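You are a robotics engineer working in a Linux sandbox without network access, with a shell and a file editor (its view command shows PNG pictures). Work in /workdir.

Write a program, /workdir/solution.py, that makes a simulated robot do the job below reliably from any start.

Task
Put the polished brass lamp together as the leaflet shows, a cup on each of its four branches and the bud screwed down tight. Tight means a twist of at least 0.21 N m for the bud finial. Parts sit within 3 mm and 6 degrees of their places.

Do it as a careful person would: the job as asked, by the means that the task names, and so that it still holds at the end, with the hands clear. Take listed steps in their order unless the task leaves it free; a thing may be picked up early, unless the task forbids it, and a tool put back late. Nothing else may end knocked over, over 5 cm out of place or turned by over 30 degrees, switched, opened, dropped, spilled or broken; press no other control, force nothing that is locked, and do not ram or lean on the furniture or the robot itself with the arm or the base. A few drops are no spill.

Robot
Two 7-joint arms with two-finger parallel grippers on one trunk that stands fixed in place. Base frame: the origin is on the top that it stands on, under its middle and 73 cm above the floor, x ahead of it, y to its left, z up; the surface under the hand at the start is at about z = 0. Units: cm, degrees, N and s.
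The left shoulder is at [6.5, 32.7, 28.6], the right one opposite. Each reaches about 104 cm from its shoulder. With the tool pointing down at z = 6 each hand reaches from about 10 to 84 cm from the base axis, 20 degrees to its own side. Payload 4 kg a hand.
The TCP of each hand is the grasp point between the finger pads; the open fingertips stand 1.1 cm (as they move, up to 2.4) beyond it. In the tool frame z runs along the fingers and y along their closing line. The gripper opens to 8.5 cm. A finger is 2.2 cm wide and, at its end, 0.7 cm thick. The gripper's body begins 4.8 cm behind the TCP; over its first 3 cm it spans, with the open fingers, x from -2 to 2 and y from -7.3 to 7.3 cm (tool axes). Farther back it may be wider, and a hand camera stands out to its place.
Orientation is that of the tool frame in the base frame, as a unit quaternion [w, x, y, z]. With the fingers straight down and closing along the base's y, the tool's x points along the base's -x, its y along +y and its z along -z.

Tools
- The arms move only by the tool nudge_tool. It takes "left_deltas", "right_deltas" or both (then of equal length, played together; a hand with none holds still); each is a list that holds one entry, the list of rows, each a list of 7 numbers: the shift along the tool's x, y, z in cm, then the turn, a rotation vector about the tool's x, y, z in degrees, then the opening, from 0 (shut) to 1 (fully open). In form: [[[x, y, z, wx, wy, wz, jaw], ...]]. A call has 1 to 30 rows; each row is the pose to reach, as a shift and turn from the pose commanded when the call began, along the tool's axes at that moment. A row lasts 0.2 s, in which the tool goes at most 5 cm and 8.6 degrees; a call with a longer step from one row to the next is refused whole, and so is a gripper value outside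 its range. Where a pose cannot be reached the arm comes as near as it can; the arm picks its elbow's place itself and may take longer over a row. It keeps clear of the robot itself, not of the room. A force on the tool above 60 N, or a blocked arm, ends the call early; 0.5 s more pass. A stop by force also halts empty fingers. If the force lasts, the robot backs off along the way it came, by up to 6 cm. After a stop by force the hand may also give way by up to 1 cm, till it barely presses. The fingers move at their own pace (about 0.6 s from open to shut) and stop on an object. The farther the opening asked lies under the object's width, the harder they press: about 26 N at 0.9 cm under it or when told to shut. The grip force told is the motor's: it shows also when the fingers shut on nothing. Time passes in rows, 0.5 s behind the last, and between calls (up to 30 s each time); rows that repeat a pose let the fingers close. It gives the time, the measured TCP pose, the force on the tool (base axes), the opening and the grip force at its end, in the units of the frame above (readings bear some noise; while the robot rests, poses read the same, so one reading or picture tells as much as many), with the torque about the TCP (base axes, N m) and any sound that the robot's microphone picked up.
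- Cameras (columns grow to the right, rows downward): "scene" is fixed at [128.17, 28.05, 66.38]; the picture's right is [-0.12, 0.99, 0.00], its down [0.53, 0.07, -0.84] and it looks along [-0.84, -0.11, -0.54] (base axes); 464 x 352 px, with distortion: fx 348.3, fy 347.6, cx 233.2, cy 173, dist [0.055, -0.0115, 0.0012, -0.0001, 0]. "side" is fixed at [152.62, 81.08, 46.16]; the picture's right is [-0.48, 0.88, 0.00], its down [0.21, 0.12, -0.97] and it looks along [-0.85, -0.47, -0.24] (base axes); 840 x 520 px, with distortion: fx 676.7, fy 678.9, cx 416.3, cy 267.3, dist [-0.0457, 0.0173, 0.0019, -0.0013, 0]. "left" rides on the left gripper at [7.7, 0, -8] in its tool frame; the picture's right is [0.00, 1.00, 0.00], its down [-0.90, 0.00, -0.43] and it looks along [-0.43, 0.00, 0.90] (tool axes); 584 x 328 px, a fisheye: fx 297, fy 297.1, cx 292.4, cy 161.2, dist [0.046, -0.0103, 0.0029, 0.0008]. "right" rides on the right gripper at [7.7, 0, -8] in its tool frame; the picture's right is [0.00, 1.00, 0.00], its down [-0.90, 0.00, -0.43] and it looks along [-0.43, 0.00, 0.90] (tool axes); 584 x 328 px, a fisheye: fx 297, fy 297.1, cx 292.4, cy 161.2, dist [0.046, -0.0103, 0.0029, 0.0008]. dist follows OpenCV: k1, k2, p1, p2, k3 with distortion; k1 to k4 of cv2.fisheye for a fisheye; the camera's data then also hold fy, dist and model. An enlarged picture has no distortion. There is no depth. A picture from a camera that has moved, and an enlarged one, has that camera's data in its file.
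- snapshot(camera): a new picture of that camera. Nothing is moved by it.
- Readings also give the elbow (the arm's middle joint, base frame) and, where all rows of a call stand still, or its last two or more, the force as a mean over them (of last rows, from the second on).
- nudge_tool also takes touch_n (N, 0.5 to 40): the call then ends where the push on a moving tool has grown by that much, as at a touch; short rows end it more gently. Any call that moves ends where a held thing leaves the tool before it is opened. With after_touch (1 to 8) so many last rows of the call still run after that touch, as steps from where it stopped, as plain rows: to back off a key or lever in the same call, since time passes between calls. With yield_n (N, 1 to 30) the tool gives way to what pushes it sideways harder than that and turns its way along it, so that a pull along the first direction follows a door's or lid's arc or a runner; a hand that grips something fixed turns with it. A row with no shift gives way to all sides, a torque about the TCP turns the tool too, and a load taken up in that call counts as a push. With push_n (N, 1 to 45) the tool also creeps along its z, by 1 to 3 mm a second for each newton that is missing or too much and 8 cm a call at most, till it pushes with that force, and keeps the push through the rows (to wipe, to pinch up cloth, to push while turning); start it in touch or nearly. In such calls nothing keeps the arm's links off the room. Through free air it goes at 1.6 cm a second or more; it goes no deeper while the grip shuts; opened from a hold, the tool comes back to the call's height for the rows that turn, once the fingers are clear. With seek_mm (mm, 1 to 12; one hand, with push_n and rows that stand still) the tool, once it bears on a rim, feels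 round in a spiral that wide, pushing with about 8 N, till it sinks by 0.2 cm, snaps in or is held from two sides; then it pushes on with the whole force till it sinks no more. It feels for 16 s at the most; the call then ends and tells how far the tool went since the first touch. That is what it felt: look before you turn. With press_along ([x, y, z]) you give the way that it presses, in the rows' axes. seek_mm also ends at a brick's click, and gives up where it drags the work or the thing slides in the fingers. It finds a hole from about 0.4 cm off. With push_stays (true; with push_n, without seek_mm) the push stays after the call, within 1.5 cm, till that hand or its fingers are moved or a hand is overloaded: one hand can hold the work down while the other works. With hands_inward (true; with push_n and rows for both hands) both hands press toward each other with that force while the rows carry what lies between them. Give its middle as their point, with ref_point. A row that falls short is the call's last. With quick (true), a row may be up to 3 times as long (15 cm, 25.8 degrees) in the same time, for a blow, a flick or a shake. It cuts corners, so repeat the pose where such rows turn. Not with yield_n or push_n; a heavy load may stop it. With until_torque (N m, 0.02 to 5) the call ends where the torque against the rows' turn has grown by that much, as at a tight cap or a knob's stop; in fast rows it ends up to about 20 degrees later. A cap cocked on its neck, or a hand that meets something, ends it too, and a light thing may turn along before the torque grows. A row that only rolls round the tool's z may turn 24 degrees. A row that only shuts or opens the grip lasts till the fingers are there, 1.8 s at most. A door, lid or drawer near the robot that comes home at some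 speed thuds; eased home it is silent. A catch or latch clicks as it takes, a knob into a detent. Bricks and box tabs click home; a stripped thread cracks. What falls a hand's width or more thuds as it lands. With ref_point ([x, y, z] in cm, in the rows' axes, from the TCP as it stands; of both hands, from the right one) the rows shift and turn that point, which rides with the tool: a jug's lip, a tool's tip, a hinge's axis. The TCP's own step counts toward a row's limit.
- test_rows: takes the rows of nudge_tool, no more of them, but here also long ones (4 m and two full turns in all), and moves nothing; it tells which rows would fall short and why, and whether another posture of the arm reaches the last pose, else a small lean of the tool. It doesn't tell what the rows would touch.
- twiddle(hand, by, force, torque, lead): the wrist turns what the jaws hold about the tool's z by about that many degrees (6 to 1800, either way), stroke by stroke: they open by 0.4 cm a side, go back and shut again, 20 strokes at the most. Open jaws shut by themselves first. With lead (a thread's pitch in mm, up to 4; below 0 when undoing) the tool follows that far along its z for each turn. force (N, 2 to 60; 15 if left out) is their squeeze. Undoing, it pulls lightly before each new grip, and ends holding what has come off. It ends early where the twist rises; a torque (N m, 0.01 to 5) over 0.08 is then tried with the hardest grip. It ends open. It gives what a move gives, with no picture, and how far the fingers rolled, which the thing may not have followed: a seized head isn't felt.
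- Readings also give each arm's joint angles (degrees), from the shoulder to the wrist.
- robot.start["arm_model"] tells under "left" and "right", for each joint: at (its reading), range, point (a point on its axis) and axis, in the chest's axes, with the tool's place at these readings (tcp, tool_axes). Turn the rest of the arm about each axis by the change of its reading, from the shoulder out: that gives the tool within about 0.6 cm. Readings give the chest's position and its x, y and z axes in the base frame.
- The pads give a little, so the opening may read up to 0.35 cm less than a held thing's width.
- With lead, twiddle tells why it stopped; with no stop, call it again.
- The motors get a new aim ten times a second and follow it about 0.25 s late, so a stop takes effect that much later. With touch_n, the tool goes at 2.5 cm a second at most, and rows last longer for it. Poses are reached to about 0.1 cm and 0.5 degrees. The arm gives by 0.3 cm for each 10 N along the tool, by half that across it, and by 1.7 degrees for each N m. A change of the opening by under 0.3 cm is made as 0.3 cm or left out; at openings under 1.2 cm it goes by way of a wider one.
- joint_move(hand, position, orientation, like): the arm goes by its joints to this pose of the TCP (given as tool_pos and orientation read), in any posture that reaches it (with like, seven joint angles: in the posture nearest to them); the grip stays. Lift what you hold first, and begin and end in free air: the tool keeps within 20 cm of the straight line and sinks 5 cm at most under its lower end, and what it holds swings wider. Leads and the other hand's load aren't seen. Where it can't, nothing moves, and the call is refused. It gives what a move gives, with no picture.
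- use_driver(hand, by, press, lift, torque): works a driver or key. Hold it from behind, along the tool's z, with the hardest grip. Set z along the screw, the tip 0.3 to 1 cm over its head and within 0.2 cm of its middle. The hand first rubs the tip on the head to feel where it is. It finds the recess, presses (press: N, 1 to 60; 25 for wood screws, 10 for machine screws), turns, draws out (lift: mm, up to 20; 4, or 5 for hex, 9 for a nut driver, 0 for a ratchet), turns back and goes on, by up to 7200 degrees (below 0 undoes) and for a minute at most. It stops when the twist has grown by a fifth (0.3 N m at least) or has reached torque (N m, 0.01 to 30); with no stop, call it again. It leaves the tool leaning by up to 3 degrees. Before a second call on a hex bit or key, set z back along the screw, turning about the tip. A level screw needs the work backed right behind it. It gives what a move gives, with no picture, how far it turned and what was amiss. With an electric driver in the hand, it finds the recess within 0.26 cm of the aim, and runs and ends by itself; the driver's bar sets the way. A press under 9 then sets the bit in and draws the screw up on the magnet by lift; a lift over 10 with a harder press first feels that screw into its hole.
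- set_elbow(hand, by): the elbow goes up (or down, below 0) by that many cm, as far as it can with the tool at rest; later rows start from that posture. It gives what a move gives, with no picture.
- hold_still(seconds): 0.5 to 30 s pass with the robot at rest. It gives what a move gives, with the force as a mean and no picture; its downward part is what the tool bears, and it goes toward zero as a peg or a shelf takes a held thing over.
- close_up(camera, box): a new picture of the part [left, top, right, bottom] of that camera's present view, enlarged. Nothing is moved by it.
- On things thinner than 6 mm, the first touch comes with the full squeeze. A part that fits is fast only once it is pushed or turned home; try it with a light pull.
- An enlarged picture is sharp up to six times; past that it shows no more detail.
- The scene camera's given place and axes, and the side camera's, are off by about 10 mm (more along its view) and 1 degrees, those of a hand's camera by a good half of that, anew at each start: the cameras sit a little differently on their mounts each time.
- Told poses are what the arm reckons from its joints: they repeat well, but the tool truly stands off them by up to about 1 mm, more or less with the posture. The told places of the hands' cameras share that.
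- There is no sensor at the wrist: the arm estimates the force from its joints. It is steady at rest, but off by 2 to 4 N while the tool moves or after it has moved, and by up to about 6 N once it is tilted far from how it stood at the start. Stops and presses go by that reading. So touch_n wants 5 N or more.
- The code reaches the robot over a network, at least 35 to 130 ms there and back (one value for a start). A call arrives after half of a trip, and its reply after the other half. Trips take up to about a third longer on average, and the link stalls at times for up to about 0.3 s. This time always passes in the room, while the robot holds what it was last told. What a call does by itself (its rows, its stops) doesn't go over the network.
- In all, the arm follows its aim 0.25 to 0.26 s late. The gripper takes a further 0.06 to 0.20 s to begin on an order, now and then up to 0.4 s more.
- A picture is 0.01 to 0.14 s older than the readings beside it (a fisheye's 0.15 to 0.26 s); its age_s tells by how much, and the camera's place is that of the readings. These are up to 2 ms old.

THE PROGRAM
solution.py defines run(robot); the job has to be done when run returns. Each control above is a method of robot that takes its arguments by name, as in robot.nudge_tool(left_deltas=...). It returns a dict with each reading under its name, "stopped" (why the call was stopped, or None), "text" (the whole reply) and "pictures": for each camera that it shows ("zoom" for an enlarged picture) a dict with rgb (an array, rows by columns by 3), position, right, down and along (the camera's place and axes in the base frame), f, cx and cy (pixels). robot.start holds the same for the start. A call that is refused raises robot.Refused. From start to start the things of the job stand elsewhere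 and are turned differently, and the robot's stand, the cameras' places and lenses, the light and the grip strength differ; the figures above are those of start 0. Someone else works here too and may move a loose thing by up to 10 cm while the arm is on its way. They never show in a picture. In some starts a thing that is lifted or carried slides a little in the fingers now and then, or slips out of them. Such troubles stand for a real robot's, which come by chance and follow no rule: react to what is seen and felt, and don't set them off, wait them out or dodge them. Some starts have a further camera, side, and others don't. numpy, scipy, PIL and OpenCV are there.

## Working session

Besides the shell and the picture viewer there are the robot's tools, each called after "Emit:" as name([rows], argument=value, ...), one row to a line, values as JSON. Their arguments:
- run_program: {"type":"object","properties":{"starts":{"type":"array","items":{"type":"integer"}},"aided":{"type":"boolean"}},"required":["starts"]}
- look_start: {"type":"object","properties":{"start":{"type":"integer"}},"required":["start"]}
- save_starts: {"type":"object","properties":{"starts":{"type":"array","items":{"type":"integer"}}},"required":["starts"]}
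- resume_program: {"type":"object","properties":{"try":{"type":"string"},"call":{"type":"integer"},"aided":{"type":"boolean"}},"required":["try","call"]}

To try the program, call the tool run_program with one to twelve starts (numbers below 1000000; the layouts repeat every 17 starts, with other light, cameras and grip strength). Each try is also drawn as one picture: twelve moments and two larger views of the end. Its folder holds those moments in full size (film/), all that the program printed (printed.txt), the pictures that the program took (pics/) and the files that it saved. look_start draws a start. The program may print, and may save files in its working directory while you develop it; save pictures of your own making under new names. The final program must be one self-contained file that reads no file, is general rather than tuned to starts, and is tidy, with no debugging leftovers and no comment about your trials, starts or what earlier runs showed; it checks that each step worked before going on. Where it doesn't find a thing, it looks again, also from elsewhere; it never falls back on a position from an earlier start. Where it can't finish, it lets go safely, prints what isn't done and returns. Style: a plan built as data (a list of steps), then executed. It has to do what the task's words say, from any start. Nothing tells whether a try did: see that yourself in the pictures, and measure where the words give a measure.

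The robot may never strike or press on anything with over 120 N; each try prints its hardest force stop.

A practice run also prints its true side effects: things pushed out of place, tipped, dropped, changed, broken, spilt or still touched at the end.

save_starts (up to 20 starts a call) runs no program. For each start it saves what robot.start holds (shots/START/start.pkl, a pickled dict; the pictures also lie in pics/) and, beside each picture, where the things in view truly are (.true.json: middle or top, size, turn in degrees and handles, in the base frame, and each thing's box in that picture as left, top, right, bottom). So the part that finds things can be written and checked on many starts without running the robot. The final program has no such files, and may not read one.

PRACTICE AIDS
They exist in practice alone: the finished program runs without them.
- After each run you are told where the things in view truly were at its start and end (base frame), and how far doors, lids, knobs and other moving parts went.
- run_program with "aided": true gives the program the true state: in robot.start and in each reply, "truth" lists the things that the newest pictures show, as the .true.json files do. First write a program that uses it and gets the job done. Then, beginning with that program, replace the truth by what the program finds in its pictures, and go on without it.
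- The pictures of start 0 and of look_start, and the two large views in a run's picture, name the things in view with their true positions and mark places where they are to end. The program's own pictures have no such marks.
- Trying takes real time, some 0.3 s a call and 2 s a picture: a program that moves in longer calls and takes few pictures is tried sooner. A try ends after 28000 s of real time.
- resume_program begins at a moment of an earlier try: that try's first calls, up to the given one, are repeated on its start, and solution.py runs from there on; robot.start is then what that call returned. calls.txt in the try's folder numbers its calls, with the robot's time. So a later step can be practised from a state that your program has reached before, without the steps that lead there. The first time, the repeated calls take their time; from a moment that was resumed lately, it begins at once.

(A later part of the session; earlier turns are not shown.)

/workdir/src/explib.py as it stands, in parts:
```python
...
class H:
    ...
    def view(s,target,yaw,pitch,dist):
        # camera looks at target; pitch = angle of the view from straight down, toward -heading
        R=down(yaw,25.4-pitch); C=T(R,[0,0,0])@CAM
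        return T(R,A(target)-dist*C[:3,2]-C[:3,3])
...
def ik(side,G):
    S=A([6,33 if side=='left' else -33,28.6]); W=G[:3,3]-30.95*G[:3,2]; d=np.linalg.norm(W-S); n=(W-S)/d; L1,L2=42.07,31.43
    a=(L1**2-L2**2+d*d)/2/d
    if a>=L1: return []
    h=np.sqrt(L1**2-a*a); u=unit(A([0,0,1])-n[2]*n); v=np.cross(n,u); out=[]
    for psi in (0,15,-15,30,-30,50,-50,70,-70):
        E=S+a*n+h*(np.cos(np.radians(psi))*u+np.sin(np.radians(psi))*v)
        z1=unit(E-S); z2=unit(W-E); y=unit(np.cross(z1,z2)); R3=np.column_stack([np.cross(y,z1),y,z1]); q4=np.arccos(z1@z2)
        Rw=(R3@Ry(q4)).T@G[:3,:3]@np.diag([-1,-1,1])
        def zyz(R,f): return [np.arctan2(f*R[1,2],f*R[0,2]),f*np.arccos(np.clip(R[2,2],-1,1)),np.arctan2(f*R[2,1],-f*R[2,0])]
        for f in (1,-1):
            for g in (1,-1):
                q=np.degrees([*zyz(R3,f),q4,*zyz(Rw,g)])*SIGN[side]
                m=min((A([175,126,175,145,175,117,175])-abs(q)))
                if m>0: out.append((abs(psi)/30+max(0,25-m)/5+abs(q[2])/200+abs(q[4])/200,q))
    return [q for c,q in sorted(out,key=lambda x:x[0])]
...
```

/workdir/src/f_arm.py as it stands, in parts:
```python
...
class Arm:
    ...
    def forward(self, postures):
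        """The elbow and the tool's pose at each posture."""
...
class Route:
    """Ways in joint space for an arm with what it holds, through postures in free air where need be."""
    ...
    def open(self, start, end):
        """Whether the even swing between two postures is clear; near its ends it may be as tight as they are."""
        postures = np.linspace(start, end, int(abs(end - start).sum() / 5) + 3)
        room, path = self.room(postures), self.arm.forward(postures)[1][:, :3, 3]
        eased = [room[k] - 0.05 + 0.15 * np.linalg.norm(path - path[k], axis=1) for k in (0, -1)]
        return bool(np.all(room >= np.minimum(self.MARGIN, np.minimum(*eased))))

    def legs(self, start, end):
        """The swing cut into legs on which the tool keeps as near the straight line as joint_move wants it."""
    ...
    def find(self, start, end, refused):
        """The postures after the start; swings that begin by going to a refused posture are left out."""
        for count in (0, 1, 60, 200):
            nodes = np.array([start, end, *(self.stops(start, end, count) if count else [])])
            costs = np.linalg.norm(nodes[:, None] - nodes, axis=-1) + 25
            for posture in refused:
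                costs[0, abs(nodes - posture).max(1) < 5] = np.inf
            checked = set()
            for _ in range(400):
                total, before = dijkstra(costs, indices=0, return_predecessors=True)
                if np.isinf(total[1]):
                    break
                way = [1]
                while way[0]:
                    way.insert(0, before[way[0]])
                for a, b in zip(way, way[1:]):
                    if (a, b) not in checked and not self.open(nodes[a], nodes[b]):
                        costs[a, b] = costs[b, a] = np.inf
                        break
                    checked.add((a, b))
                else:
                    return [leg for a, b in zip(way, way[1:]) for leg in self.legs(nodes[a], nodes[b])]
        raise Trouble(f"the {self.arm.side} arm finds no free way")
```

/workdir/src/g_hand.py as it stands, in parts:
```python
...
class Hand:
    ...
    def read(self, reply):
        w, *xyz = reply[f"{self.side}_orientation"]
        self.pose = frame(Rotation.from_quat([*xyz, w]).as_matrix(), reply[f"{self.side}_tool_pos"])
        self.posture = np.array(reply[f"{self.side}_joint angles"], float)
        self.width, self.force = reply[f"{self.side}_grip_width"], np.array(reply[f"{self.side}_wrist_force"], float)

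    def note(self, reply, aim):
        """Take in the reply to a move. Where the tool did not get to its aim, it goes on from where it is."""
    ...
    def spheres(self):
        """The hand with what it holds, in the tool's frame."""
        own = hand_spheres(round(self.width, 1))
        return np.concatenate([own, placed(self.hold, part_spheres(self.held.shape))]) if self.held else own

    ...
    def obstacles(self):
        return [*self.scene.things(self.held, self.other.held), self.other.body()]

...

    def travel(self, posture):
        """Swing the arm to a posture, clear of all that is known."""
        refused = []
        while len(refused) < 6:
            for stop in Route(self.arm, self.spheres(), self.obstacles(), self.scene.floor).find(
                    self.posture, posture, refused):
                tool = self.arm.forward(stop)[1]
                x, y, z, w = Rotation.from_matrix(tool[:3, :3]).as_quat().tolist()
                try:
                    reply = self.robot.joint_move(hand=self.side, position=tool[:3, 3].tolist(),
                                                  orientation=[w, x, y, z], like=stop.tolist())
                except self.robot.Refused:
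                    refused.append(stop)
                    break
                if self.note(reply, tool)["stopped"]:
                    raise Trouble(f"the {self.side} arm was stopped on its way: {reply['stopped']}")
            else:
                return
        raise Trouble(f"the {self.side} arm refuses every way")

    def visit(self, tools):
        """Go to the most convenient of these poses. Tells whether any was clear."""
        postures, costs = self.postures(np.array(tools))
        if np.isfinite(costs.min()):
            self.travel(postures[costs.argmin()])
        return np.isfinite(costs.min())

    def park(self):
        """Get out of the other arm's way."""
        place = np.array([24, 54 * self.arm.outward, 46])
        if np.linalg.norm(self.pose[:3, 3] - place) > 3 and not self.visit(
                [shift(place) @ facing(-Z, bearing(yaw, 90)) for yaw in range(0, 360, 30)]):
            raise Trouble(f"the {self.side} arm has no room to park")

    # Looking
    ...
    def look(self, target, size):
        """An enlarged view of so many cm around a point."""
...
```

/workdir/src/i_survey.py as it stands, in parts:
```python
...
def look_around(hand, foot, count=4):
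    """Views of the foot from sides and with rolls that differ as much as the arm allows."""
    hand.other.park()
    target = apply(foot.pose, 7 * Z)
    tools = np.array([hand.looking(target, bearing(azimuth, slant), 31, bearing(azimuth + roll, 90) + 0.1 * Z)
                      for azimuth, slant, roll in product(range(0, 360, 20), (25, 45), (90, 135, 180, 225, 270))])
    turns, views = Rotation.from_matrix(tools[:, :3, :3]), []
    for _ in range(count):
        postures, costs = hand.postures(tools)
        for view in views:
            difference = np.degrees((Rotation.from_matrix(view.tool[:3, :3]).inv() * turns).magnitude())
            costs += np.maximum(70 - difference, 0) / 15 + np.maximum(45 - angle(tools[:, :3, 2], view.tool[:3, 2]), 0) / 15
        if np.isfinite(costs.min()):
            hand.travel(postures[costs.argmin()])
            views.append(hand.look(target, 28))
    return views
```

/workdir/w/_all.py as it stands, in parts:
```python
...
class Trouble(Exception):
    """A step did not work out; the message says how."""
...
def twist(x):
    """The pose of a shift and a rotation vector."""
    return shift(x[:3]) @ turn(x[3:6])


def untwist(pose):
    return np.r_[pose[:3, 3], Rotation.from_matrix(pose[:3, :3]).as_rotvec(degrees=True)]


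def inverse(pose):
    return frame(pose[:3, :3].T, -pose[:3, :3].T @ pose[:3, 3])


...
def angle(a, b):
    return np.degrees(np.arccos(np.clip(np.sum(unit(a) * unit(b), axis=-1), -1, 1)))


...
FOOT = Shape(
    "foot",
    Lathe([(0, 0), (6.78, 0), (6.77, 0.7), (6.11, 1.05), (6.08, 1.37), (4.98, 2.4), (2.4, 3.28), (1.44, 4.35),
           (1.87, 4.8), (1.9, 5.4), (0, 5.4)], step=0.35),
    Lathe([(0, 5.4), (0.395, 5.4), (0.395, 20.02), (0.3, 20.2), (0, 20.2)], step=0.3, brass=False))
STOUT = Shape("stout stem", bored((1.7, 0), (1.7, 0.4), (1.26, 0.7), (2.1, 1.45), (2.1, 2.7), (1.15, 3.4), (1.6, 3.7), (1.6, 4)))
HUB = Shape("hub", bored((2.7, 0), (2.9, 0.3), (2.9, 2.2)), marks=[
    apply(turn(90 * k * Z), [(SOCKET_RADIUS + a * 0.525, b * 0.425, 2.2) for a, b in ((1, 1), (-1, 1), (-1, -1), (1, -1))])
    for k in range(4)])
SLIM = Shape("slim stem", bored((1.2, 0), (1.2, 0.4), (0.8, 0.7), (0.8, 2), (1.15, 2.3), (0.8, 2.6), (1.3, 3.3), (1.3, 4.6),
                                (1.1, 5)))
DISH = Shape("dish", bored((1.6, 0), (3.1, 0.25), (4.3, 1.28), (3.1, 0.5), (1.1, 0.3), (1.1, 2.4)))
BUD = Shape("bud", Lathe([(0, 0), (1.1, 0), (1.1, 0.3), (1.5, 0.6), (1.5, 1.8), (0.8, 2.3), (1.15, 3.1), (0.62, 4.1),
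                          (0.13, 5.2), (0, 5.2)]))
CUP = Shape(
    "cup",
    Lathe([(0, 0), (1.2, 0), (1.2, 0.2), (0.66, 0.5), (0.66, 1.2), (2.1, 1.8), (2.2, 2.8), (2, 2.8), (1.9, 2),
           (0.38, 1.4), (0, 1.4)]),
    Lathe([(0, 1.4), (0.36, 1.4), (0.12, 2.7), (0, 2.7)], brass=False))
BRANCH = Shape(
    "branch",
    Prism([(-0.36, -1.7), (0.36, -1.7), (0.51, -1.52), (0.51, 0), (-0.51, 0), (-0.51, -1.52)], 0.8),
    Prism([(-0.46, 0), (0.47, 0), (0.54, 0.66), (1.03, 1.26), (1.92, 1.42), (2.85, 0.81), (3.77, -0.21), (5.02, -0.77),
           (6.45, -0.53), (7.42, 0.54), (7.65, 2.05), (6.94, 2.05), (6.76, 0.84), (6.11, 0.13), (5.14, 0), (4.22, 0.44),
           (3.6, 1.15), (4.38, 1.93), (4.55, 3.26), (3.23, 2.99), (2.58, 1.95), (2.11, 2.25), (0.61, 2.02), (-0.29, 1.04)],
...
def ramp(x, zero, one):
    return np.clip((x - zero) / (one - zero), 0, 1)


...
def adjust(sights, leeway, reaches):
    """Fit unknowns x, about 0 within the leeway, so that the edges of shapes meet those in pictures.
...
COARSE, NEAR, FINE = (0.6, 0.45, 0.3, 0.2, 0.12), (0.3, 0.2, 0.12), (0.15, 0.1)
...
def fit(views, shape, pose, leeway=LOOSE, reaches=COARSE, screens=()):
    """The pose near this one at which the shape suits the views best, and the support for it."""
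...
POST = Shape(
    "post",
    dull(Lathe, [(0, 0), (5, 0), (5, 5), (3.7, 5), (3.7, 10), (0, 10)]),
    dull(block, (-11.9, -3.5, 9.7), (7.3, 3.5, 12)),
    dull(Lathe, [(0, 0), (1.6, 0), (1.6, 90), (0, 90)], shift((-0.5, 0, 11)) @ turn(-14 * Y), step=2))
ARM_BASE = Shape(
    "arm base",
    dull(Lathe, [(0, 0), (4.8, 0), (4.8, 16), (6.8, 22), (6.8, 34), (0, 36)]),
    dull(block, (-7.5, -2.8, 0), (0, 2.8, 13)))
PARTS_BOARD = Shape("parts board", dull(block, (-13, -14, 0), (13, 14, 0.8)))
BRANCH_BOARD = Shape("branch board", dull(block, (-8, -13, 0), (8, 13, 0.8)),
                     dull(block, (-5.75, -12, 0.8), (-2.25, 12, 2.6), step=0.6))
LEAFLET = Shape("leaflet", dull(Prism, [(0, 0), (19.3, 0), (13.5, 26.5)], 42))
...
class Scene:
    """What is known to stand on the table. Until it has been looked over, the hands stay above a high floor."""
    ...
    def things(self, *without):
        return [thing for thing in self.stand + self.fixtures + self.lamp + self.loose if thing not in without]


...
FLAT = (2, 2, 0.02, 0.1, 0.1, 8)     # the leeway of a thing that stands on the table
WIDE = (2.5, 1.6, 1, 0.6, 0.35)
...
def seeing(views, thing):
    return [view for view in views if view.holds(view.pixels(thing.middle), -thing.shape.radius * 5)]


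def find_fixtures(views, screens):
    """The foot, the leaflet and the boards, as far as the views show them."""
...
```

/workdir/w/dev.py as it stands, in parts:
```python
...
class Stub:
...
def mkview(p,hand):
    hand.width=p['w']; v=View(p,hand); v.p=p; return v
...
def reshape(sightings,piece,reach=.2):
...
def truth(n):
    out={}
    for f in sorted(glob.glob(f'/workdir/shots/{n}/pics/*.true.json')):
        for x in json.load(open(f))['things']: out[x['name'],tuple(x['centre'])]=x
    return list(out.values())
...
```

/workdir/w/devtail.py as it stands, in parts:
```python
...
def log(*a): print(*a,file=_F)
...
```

```bash
cd /workdir; df -h . | tail -1; rm -rf runs/002_* runs/003_* runs/005_* runs/011_*/pics; python - <<'E'
s=open('src/g_hand.py').read()
a=s.index('    def travel(self'); b=s.index('    def park(self')
s=s[:a]+'''    def travel(self, posture):
        """Swing the arm to a posture, clear of all that is known. Tells whether there was a way."""
        refused = []
        while len(refused) < 5:
            stops = Route(self.arm, self.spheres(), self.obstacles(), self.scene.floor).find(self.posture, posture, refused)
            for stop in stops:
                tool = self.arm.forward(stop)[1]
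                x, y, z, w = Rotation.from_matrix(tool[:3, :3]).as_quat().tolist()
                try:
                    reply = self.robot.joint_move(hand=self.side, position=tool[:3, 3].tolist(),
                                                  orientation=[w, x, y, z], like=stop.tolist())
                except self.robot.Refused:
                    refused.append(stop)
                    break
                if self.note(reply, tool)["stopped"]:
                    raise Trouble(f"the {self.side} arm was stopped on its way: {reply['stopped']}")
            else:
                return bool(stops)
        return False

    def visit(self, tools, extra=0):
        """Go to the most convenient of these poses, each at an extra cost. Tells whether there was a way."""
        postures, costs = self.postures(np.array(tools))
        costs += extra
        for _ in range(4):
            best = costs.argmin()
            if np.isinf(costs[best]):
                break
            if self.travel(postures[best]):
                return True
            costs[abs(postures - postures[best]).max(1) < 30] = np.inf
        return False

'''+s[b:]
open('src/g_hand.py','w').write(s)
s=open('src/f_arm.py').read()
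s=s.replace('''        raise Trouble(f"the {self.arm.side} arm finds no free way")
''','''        return []
''').replace('"""The postures after the start; swings that begin by going to a refused posture are left out."""','"""The postures after the start, or none; ways that begin by going to a refused posture are left out."""')
s=s.replace("""            for posture in refused:
                costs[0, abs(nodes - posture).max(1) < 5] = np.inf
""","").replace("""                    if (a, b) not in checked and not self.open(nodes[a], nodes[b]):
""","""                    barred = a == 0 and any(abs(self.legs(start, nodes[b])[0] - q).max() < 5 for q in refused)
                    if barred or (a, b) not in checked and not self.open(nodes[a], nodes[b]):
""")
open('src/f_arm.py','w').write(s)
s=open('src/i_survey.py').read()
a=s.index('    turns, views ='); 
s=s[:a]+'''    turns, likeness, views = Rotation.from_matrix(tools[:, :3, :3]), np.zeros(len(tools)), []
    while len(views) < count and hand.visit(tools, likeness):
        views.append(hand.look(target, 28))
        difference = np.degrees((Rotation.from_matrix(hand.pose[:3, :3]).inv() * turns).magnitude())
        likeness += 4 * ramp(difference, 70, 0) + 3 * ramp(angle(tools[:, :3, 2], hand.pose[:3, 2]), 45, 0)
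    return views


def calibrate(views, things, hands):
    """Correct the cameras' mounts, and the places of things that stand on the table, till all views agree."""
    pairs = [(view, k) for k, thing in enumerate(things) for view in seeing(views, thing)]

    def corrected(x):
        steps = [twist(step) for step in x.reshape(-1, 6)]
        return ({hand: hand.mount @ step for hand, step in zip(hands, steps)},
                [thing.pose @ step for thing, step in zip(things, steps[len(hands):])])

    def sights(x):
        mounts, poses = corrected(x)
        return [(view, things[k].shape, inverse(view.told @ mounts[view.hand]) @ poses[k], ()) for view, k in pairs]

    for reaches in ((1.6, 1, 0.6), COARSE):
        x, support = adjust(sights, [0.6, 0.6, 0.6, 1, 1, 1] * len(hands) + [*FLAT] * len(things), reaches)
        mounts, poses = corrected(x)
        for hand in hands:
            hand.mount = mounts[hand]
        for thing, pose in zip(things, poses):
            thing.pose = pose
    return support


'''
open('src/i_survey.py','w').write(s)
E
cat >> w/dev.py <<'E'
SHAPES={s.name:s for s in (FOOT,STOUT,HUB,SLIM,DISH,BUD,CUP,BRANCH,LEAFLET,PARTS_BOARD,BRANCH_BOARD,POST,ARM_BASE)}
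def readlog(d): return pickle.load(open(f'/workdir/runs/{d}/log.pkl','rb'))
def logview(p,hand=None):
    if hand is None: hand=Stub(p['camera']); hand.mount=p['mount']; hand.side=p['side']
    return mkview(dict(p,rgb=cv2.imdecode(p['png'],1)[:,:,::-1].copy()),hand)
def surveylog(d):
    L=readlog(d); hands={p['side']:Stub(p['camera']) for p in L}
    return [logview(p,hands[p['side']]) for p in L if p['tag'] in('station','foot')],hands
E
cat > w/t17.py <<'E'
exec(open('/workdir/w/dev.py').read())
out={}
for n in (0,1,2,3,4,5,7,8,9,10,13,14):
    V,hands=surveylog(f'011_start{n}'); t=time.time(); F=find_fixtures(V[:6],Scene().stand); H=list(hands.values())
    sup=calibrate(V,F[:1],H); tr=[x for x in truth(n) if x['name']=='lamp foot'][0]['centre']
    print(n,'%.2f'%sup,(F[0].pose[:2,3]-tr[:2]).round(2),[untwist(h.mount).round(2) for h in H],[round(float(fit([v],FOOT,F[0].pose,(1e-3,)*6,(.12,))[1]),2) for v in V[6:]],round(time.time()-t,1))
    for f in F[1:]: f.pose=fit(seeing(V[:6],f),f.shape,f.pose,FLAT,WIDE[1:])[0]
    out[n]=({k:h.mount for k,h in hands.items()},[(f.shape.name,f.pose) for f in F])
pickle.dump(out,open('w/cal11.pkl','wb'))
E
python w/t17.py
```

```text
/dev/vda        252G  2.5G   79G   4% /
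0 0.48 [-0.14 -0.02] [array([-0.19,  0.3 ,  1.13,  0.01, -0.51,  0.06]), array([0.33, 0.01, 1.99, 0.56, 0.32, 0.24])] [0.39, 0.49, 0.39, 0.47, 0.5, 0.49, 0.5, 0.46] 3.0
1 0.48 [-0.03 -0.02] [array([-0.31, -0.18, -0.14,  0.09,  0.91, -0.06]), array([ 0.31,  0.29,  1.06,  0.46,  0.25, -0.29])] [0.38, 0.5, 0.51, 0.48, 0.43, 0.49, 0.46, 0.49] 3.0
2 0.54 [-0.04  0.03] [array([-0.09, -0.08,  0.92,  0.55, -0.42, -0.39]), array([ 0.45, -0.41,  1.17, -0.12, -0.05,  0.01])] [0.5, 0.57, 0.53, 0.57, 0.52, 0.55, 0.53, 0.56] 3.0
3 0.49 [ 0.   -0.08] [array([-0.12,  0.14, -0.96, -0.19,  0.01, -0.24]), array([ 0.43,  0.39,  1.37, -0.39, -0.44,  0.13])] [0.48, 0.46, 0.5, 0.45, 0.44, 0.54, 0.41, 0.47] 2.9
4 0.41 [0.04 0.  ] [array([-0.02, -0.34, -0.91, -0.47, -0.67, -0.3 ]), array([-0.1 , -0.31, -0.12,  0.03,  0.31, -0.19])] [0.4, 0.45, 0.41, 0.31, 0.4, 0.47, 0.29, 0.44] 2.7
5 0.54 [0.04 0.03] [array([-0.29,  0.01,  1.08,  0.68, -0.21, -0.29]), array([-0.89,  0.04, -0.35,  0.1 ,  0.63, -0.74])] [0.51, 0.52, 0.54, 0.54, 0.58, 0.54, 0.51, 0.53] 2.7
7 0.46 [-0.04 -0.13] [array([-0.26, -0.36, -0.58,  0.06,  0.16, -0.37]), array([-0.3 ,  0.18,  0.83,  0.72, -0.22,  0.34])] [0.5, 0.37, 0.31, 0.45, 0.46, 0.31, 0.5, 0.57] 2.8
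8 0.47 [0.04 0.01] [array([-0.59, -0.27, -0.1 , -0.01, -0.44,  0.53]), array([ 0.31, -0.6 ,  0.25,  0.3 ,  0.41,  0.06])] [0.55, 0.55, 0.5, 0.5, 0.41, 0.31, 0.53, 0.2] 2.7
9 0.48 [-0.11 -0.  ] [array([-0.3 ,  0.04,  0.06,  0.15,  0.61, -0.37]), array([ 0.03,  0.51, -1.46, -0.18, -0.31, -0.29])] [0.32, 0.44, 0.54, 0.41, 0.45, 0.45, 0.51, 0.52] 2.8
10 0.48 [0.   0.04] [array([ 0.12, -0.  , -0.75, -0.49,  0.27, -0.57]), array([ 0.38, -0.19,  0.26,  0.22,  0.13,  0.1 ])] [0.49, 0.57, 0.54, 0.49, 0.32, 0.38, 0.4, 0.5] 2.6
13 0.49 [0.01 0.07] [array([ 0.37, -0.16,  0.02,  0.63,  0.01,  0.06]), array([-0.08, -0.22,  0.69,  0.62,  0.18, -0.3 ])] [0.56, 0.4, 0.53, 0.51, 0.46, 0.24, 0.56, 0.46] 2.5
14 0.54 [0.01 0.13] [array([ 0.17, -0.05, -0.32, -0.4 , -0.96, -0.33]), array([-0.94, -0.21, -0.14,  0.04, -0.52, -0.74])] [0.52, 0.53] 2.4
```

```bash
cd /workdir; ls; ls src w runs | head -120; wc -l src/*.py
```

```text
pics
runs
shots
solution.py
src
start0
w
runs:
004_start5
006_start6
008_start8
009_start10
009_start13
009_start14
011_start0
011_start1
011_start10
011_start13
011_start14
011_start2
011_start3
011_start4
011_start5
011_start7
011_start8
011_start9

src:
a_base.py
b_shapes.py
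c_parts.py
d_vision.py
e_room.py
explib.py
f_arm.py
g_hand.py
h_find.py
i_survey.py

w:
_all.py
ba.py
ba5.pkl
build.sh
cal11.pkl
dev.py
devtail.py
e1.py
e2.py
e3.py
e4.py
e5.py
e6.py
m.png
m2.png
mont.py
mount4.pkl
mount4b.pkl
mount4c.pkl
mount8.pkl
sides0.png
sides1.png
sides2.png
t1.py
t10.py
t11.py
t12.py
t13.py
t14.py
t15.py
t16.py
t17.py
t2.py
t3.py
t4.py
t5.py
t6.py
t7.py
t8.py
t9.py
   90 src/a_base.py
  169 src/b_shapes.py
   59 src/c_parts.py
  174 src/d_vision.py
  117 src/e_room.py
   78 src/explib.py
  151 src/f_arm.py
  163 src/g_hand.py
   67 src/h_find.py
   53 src/i_survey.py
 1121 total
```

```bash
cd /workdir; cat src/a_base.py src/b_shapes.py src/c_parts.py
```

```text
"""Put the branched brass lamp together, in the order of its leaflet.

The parts are found by fitting their shapes to the pictures of the hand cameras. Each is gripped in a way that
also suits its seat (if need be after standing it up or passing it to the other hand), measured in the fingers,
lowered by touch, and looked at again before the next step begins. Units: cm, degrees, N.
"""
from dataclasses import dataclass, field
from functools import lru_cache
from itertools import product

import cv2
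import numpy as np
from scipy.sparse.csgraph import dijkstra
from scipy.spatial.distance import cdist
from scipy.spatial.transform import Rotation

X, Y, Z = np.eye(3)


class Trouble(Exception):
    """A step did not work out; the message says how."""


# ---------------------------------------------------------------------------------------------------- poses

def unit(v):
    v = np.asarray(v, float)
    return v / np.maximum(np.linalg.norm(v, axis=-1, keepdims=True), 1e-9)


def frame(axes=np.eye(3), origin=(0, 0, 0)):
    pose = np.eye(4)
    pose[:3, :3], pose[:3, 3] = axes, origin
    return pose


def shift(v):
    return frame(origin=v)


def turn(vector):
    """The pose that turns by a rotation vector."""
    return frame(cv2.Rodrigues(np.radians(np.asarray(vector, float)))[0])


def twist(x):
    """The pose of a shift and a rotation vector."""
    return shift(x[:3]) @ turn(x[3:6])


def untwist(pose):
    return np.r_[pose[:3, 3], Rotation.from_matrix(pose[:3, :3]).as_rotvec(degrees=True)]


def inverse(pose):
    return frame(pose[:3, :3].T, -pose[:3, :3].T @ pose[:3, 3])


def apply(pose, points):
    return np.asarray(points, float) @ pose[:3, :3].T + pose[:3, 3]


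def angle(a, b):
    return np.degrees(np.arccos(np.clip(np.sum(unit(a) * unit(b), axis=-1), -1, 1)))


def apart(a, b):
    """The distance and the angle between two poses."""
    x = untwist(inverse(a) @ b)
    return np.linalg.norm(x[:3]), np.linalg.norm(x[3:])


def close(a, b, distance, degrees):
    return bool(np.all(np.less_equal(apart(a, b), (distance, degrees))))


def tipped(pose, axis, about=(0, 0, 0)):
    """The pose turned the shortest way, about a point of its own, till its z runs along the axis."""
    pivot = apply(pose, about)
    vector = unit(np.cross(pose[:3, 2], axis)) * angle(pose[:3, 2], axis)
    return shift(pivot) @ turn(vector) @ shift(-pivot) @ pose


def between(a, b, step, degrees):
    """Poses on the straight way from a (left out) to b."""
    x = untwist(inverse(a) @ b)
    count = int(max(np.linalg.norm(x[:3]) / step, np.linalg.norm(x[3:]) / degrees)) + 1
    return [a @ twist(x * k / count) for k in range(1, count + 1)]


# --------------------------------------------------------------------------------------------------- shapes

class Outline:
    """A counter-clockwise polygon with a table of the signed distances to it."""

    def __init__(self, corners):
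        self.corners = np.array(corners, float)
        self.sides = np.roll(self.corners, -1, axis=0) - self.corners
        self.normals = unit(self.sides[:, ::-1] * (1, -1))
        size = np.ptp(self.corners, axis=0)
        self.cell = np.clip(size.max() / 400, 0.02, 0.1)
        self.low = self.corners.min(0) - 3
        filled = np.zeros(((size[::-1] + 6) / self.cell).astype(int), np.uint8)
        cv2.fillPoly(filled, [np.int32((self.corners - self.low) / self.cell * 16)], 1, shift=4)
        self.table = (cv2.distanceTransform(1 - filled, cv2.DIST_L2, 5)
                      - cv2.distanceTransform(filled, cv2.DIST_L2, 5) + 0.5) * self.cell

    def distance(self, a, b):
        a, b = (a - self.low[0]) / self.cell + 0.5, (b - self.low[1]) / self.cell + 0.5
        i, j = np.clip(a, 0, self.table.shape[1] - 1), np.clip(b, 0, self.table.shape[0] - 1)
        return self.table[j.astype(int), i.astype(int)] + np.maximum(abs(a - i), abs(b - j)) * self.cell

    def walk(self, step):
        """Evenly spaced points of the rim, and the side that each lies on."""
        counts = np.ceil(np.linalg.norm(self.sides, axis=1) / step).astype(int)
        side = np.repeat(np.arange(len(counts)), counts)
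        share = np.concatenate([(np.arange(n) + 0.5) / n for n in counts])
        return self.corners[side] + share[:, None] * self.sides[side], side


class Piece:
    """A simple solid. Its creases are rows of a point, the tangent and the normals of the two faces."""

    def place(self, pose, skin, creases, brass):
        self.pose, self.back, self.brass = pose, inverse(pose), brass
        self.skin, self.creases = apply(pose, skin), creases
        self.middle = (skin.min(0) + skin.max(0)) / 2
        self.radius = np.linalg.norm(skin - self.middle, axis=1).max() + 0.2

    def distance(self, points):
        return self.own_distance(apply(self.back, points))

    def contours(self, eye):
        return np.zeros((0, 4, 3))

    def edges(self, eye):
        """Edges that face the eye: point, tangent, outward direction, and whether the solid ends there."""
        eye = apply(self.back, eye)
        facing = np.einsum("nkj,nj->nk", self.creases[:, 2:], eye - self.creases[:, 0]) > 0
        contours = self.contours(eye)
        rows = np.concatenate([self.creases[facing.any(1)], contours])
        rim = np.r_[~facing.all(1)[facing.any(1)], np.ones(len(contours), bool)]
        axes = self.pose[:3, :3].T
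        return apply(self.pose, rows[:, 0]), rows[:, 1] @ axes, unit(rows[:, 2] + rows[:, 3]) @ axes, rim

    def hides(self, points, eye, margin):
        """Which of the points lie behind this piece as seen from the eye."""
        points, eye = apply(self.back, points), apply(self.back, eye)
        rays = unit(eye - points)
        nearest = np.sum((self.middle - points) * rays, axis=1)
        half = np.sqrt(np.maximum(self.radius ** 2 - np.sum((self.middle - points) ** 2, axis=1) + nearest ** 2, 0))
        first, last = np.maximum(nearest - half, 0.1), np.minimum(nearest + half, np.linalg.norm(eye - points, axis=1))
        hidden = last > first
        reach = first[hidden, None] + (last - first)[hidden, None] * np.linspace(0, 1, 32) ** 1.3
        probes = points[hidden, None] + reach[..., None] * rays[hidden, None]
        hidden[hidden] = self.own_distance(probes).min(1) < margin
        return hidden


class Lathe(Piece):
    """A turned solid about z; its profile is a list of (radius, height) from the bottom outward and up."""

    def __init__(self, profile, pose=np.eye(4), step=0.22, brass=True):
        self.profile = Outline(profile)
        self.section = Outline([(r or -2, z) for r, z in profile])
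        self.line, self.side = self.profile.walk(step)
        on_face = self.line[:, 0] > 0
        self.line, self.side = self.line[on_face], self.side[on_face]
        normals, creases = self.profile.normals, []
        for (r, z), before, after in zip(profile, np.roll(normals, 1, axis=0), normals):
            if r > 0 and before @ after < 0.8:
                out = self.spokes(r, step)
                creases.append(np.stack([r * out + z * Z, np.cross(Z, out), before[0] * out + before[1] * Z,
                                         after[0] * out + after[1] * Z], axis=1))
        skin = np.concatenate([r * self.spokes(r, step) + z * Z for r, z in [*self.line, *profile]])
        self.place(pose, skin, np.concatenate(creases), brass)

    @staticmethod
    def spokes(radius, step):
        a = np.linspace(0, 2 * np.pi, max(12, int(2 * np.pi * radius / step)), endpoint=False)
        return np.c_[np.cos(a), np.sin(a), 0 * a]

    def own_distance(self, p):
        return self.section.distance(np.hypot(p[..., 0], p[..., 1]), p[..., 2])

    def contours(self, eye):
        (r, z), (nr, nz) = self.line.T, self.profile.normals[self.side].T
        with np.errstate(divide="ignore", invalid="ignore"):
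            cosine = (nr * r - nz * (eye[2] - z)) / (nr * np.hypot(eye[0], eye[1]))
        keep = np.tile(np.flatnonzero((abs(cosine) < 0.98) & (nr > 0)), 2)
        a = np.arctan2(eye[1], eye[0]) + np.arccos(cosine[keep]) * np.repeat([1, -1], len(keep) // 2)
        out = np.c_[np.cos(a), np.sin(a), 0 * a]
        r, z, nr, nz = (v[keep, None] for v in (r, z, nr, nz))
        return np.stack([r * out + z * Z, nr * Z - nz * out, nr * out + nz * Z, nr * out + nz * Z], axis=1)


class Prism(Piece):
    """A counter-clockwise polygon in x and z, drawn out evenly to both sides along y."""

    def __init__(self, corners, thickness, pose=np.eye(4), step=0.22, brass=True):
        self.section, self.half = Outline(corners), thickness / 2
        line, side = self.section.walk(step)
        rim, along, out, corner, normal = (np.insert(v, 1, 0, axis=1) for v in (
            line, unit(self.section.sides[side]), self.section.normals[side], self.section.corners,
            self.section.normals))
        creases = [np.stack([rim + s * self.half * Y, along, out, 0 * out + s * Y], axis=1) for s in (1, -1)]
        depths = np.linspace(-self.half, self.half, int(thickness / step) + 2)
        sharp = np.sum(normal * np.roll(normal, 1, axis=0), axis=1) < 0.6
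        creases += [np.stack([corner + y * Y, 0 * corner + Y, normal, np.roll(normal, 1, axis=0)], axis=1)[sharp]
                    for y in depths[1:-1]]
        grid = np.array(list(product(np.arange(corner[:, 0].min(), corner[:, 0].max(), step), [0],
                                     np.arange(corner[:, 2].min(), corner[:, 2].max(), step))))
        face = grid[self.section.distance(grid[:, 0], grid[:, 2]) < 0]
        skin = [np.r_[rim, corner] + y * Y for y in depths] + [face + self.half * Y, face - self.half * Y]
        self.place(pose, np.concatenate(skin), np.concatenate(creases), brass)

    def own_distance(self, p):
        return np.maximum(self.section.distance(p[..., 0], p[..., 2]), abs(p[..., 1]) - self.half)


def block(low, high, **options):
    (x0, y0, z0), (x1, y1, z1) = low, high
    return Prism([(x0, z0), (x1, z0), (x1, z1), (x0, z1)], y1 - y0, shift((y0 + y1) / 2 * Y), **options)


class Shape:
    """A rigid thing made of pieces. Marks are loops of further edges on its flat top, such as sockets."""

    def __init__(self, name, *pieces, marks=()):
        self.name, self.pieces = name, pieces
        self.skin = np.concatenate([piece.skin for piece in pieces])
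        self.corners = np.array(list(product(*zip(self.skin.min(0), self.skin.max(0)))))
        self.middle = self.corners.mean(0)
        self.radius = np.linalg.norm(self.skin - self.middle, axis=1).max()
        self.height = self.skin[:, 2].max()
        self.marks = np.array([(a + (b - a) * share, unit(b - a)) for loop in map(np.array, marks)
                               for a, b in zip(loop, np.roll(loop, 1, axis=0))
                               for share in np.linspace(0.15, 0.85, 5)]).reshape(-1, 2, 3)

    def distance(self, points):
        return np.min([piece.distance(points) for piece in self.pieces], axis=0)

    def hides(self, points, eye, margin):
        return np.any([piece.hides(points, eye, margin) for piece in self.pieces], axis=0)

    def edges(self, eye):
        """Visible edges: point, tangent, outward direction, and whether brass ends there."""
        found = []
        for piece in self.pieces:
            points, tangents, out, rim = piece.edges(eye)
            found.append((points, tangents, out, rim & piece.brass))
        if len(self.marks) and eye[2] > self.height:
            found.append((self.marks[:, 0], self.marks[:, 1], 0 * self.marks[:, 0] + Z, np.zeros(len(self.marks), bool)))
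        points, tangents, out, rim = map(np.concatenate, zip(*found))
        lifted = points + 0.04 * out
        seen = (self.distance(lifted) > 0) & ~self.hides(lifted, eye, 0)
        return points[seen], tangents[seen], out[seen], rim[seen]


# ---------------------------------------------------------------------------------------------------- parts

BORE = 0.45
SOCKET_RADIUS = 1.9
PIN = np.array([7.3, 0, 2.4])       # where a cup sits, from the top of the branch's tenon


def bored(*outside):
    return Lathe([(BORE, 0), *outside, (BORE, outside[-1][1])])


FOOT = Shape(
    "foot",
    Lathe([(0, 0), (6.78, 0), (6.77, 0.7), (6.11, 1.05), (6.08, 1.37), (4.98, 2.4), (2.4, 3.28), (1.44, 4.35),
           (1.87, 4.8), (1.9, 5.4), (0, 5.4)], step=0.35),
    Lathe([(0, 5.4), (0.395, 5.4), (0.395, 20.02), (0.3, 20.2), (0, 20.2)], step=0.3, brass=False))
STOUT = Shape("stout stem", bored((1.7, 0), (1.7, 0.4), (1.26, 0.7), (2.1, 1.45), (2.1, 2.7), (1.15, 3.4), (1.6, 3.7), (1.6, 4)))
HUB = Shape("hub", bored((2.7, 0), (2.9, 0.3), (2.9, 2.2)), marks=[
    apply(turn(90 * k * Z), [(SOCKET_RADIUS + a * 0.525, b * 0.425, 2.2) for a, b in ((1, 1), (-1, 1), (-1, -1), (1, -1))])
    for k in range(4)])
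SLIM = Shape("slim stem", bored((1.2, 0), (1.2, 0.4), (0.8, 0.7), (0.8, 2), (1.15, 2.3), (0.8, 2.6), (1.3, 3.3), (1.3, 4.6),
                                (1.1, 5)))
DISH = Shape("dish", bored((1.6, 0), (3.1, 0.25), (4.3, 1.28), (3.1, 0.5), (1.1, 0.3), (1.1, 2.4)))
BUD = Shape("bud", Lathe([(0, 0), (1.1, 0), (1.1, 0.3), (1.5, 0.6), (1.5, 1.8), (0.8, 2.3), (1.15, 3.1), (0.62, 4.1),
                          (0.13, 5.2), (0, 5.2)]))
CUP = Shape(
    "cup",
    Lathe([(0, 0), (1.2, 0), (1.2, 0.2), (0.66, 0.5), (0.66, 1.2), (2.1, 1.8), (2.2, 2.8), (2, 2.8), (1.9, 2),
           (0.38, 1.4), (0, 1.4)]),
    Lathe([(0, 1.4), (0.36, 1.4), (0.12, 2.7), (0, 2.7)], brass=False))
BRANCH = Shape(
    "branch",
    Prism([(-0.36, -1.7), (0.36, -1.7), (0.51, -1.52), (0.51, 0), (-0.51, 0), (-0.51, -1.52)], 0.8),
    Prism([(-0.46, 0), (0.47, 0), (0.54, 0.66), (1.03, 1.26), (1.92, 1.42), (2.85, 0.81), (3.77, -0.21), (5.02, -0.77),
           (6.45, -0.53), (7.42, 0.54), (7.65, 2.05), (6.94, 2.05), (6.76, 0.84), (6.11, 0.13), (5.14, 0), (4.22, 0.44),
           (3.6, 1.15), (4.38, 1.93), (4.55, 3.26), (3.23, 2.99), (2.58, 1.95), (2.11, 2.25), (0.61, 2.02), (-0.29, 1.04)],
          0.7),
    Lathe([(0, 1.9), (0.42, 1.9), (0.89, 2.19), (0.89, 2.4), (0.28, 2.4), (0.28, 3.18), (0.17, 3.4), (0, 3.4)],
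          shift(PIN[0] * X)))


def fingertip(width):
    """How far the fingertips stand beyond the TCP; they swing forward as they close."""
    return np.sqrt(5.715 ** 2 - (width / 2 - 0.49) ** 2) - 3.25


@lru_cache(maxsize=64)
def fingers(width):
    """Both fingers with their links, in the tool's frame."""
    y, tip = width / 2, fingertip(width)
    knuckle = (5.7 + 0.141 * width, -5.5 - 0.36 * width)
    pad = [(y, tip), (y, tip - 3.8), (y + 1.3, tip - 3.8), (y + 1.3, tip - 1.1), (y + 1.15, tip - 0.65),
           (y + 0.7, tip - 0.65), (y + 0.7, tip)]
    links = [(y + 0.1, tip - 3.8), (y + 0.1, tip - 4.9), (0.7, -8.4), (knuckle[0] - 1, knuckle[1] - 0.8), knuckle,
             (y + 2.75, tip - 4.4), (y + 1.3, tip - 3.5)]
    return Shape("fingers", *(Prism(corners, thickness, turn(side * Z), step=0.6, brass=False)
                              for side in (90, -90) for corners, thickness in ((pad, 2.2), (links, 3.2))))
```

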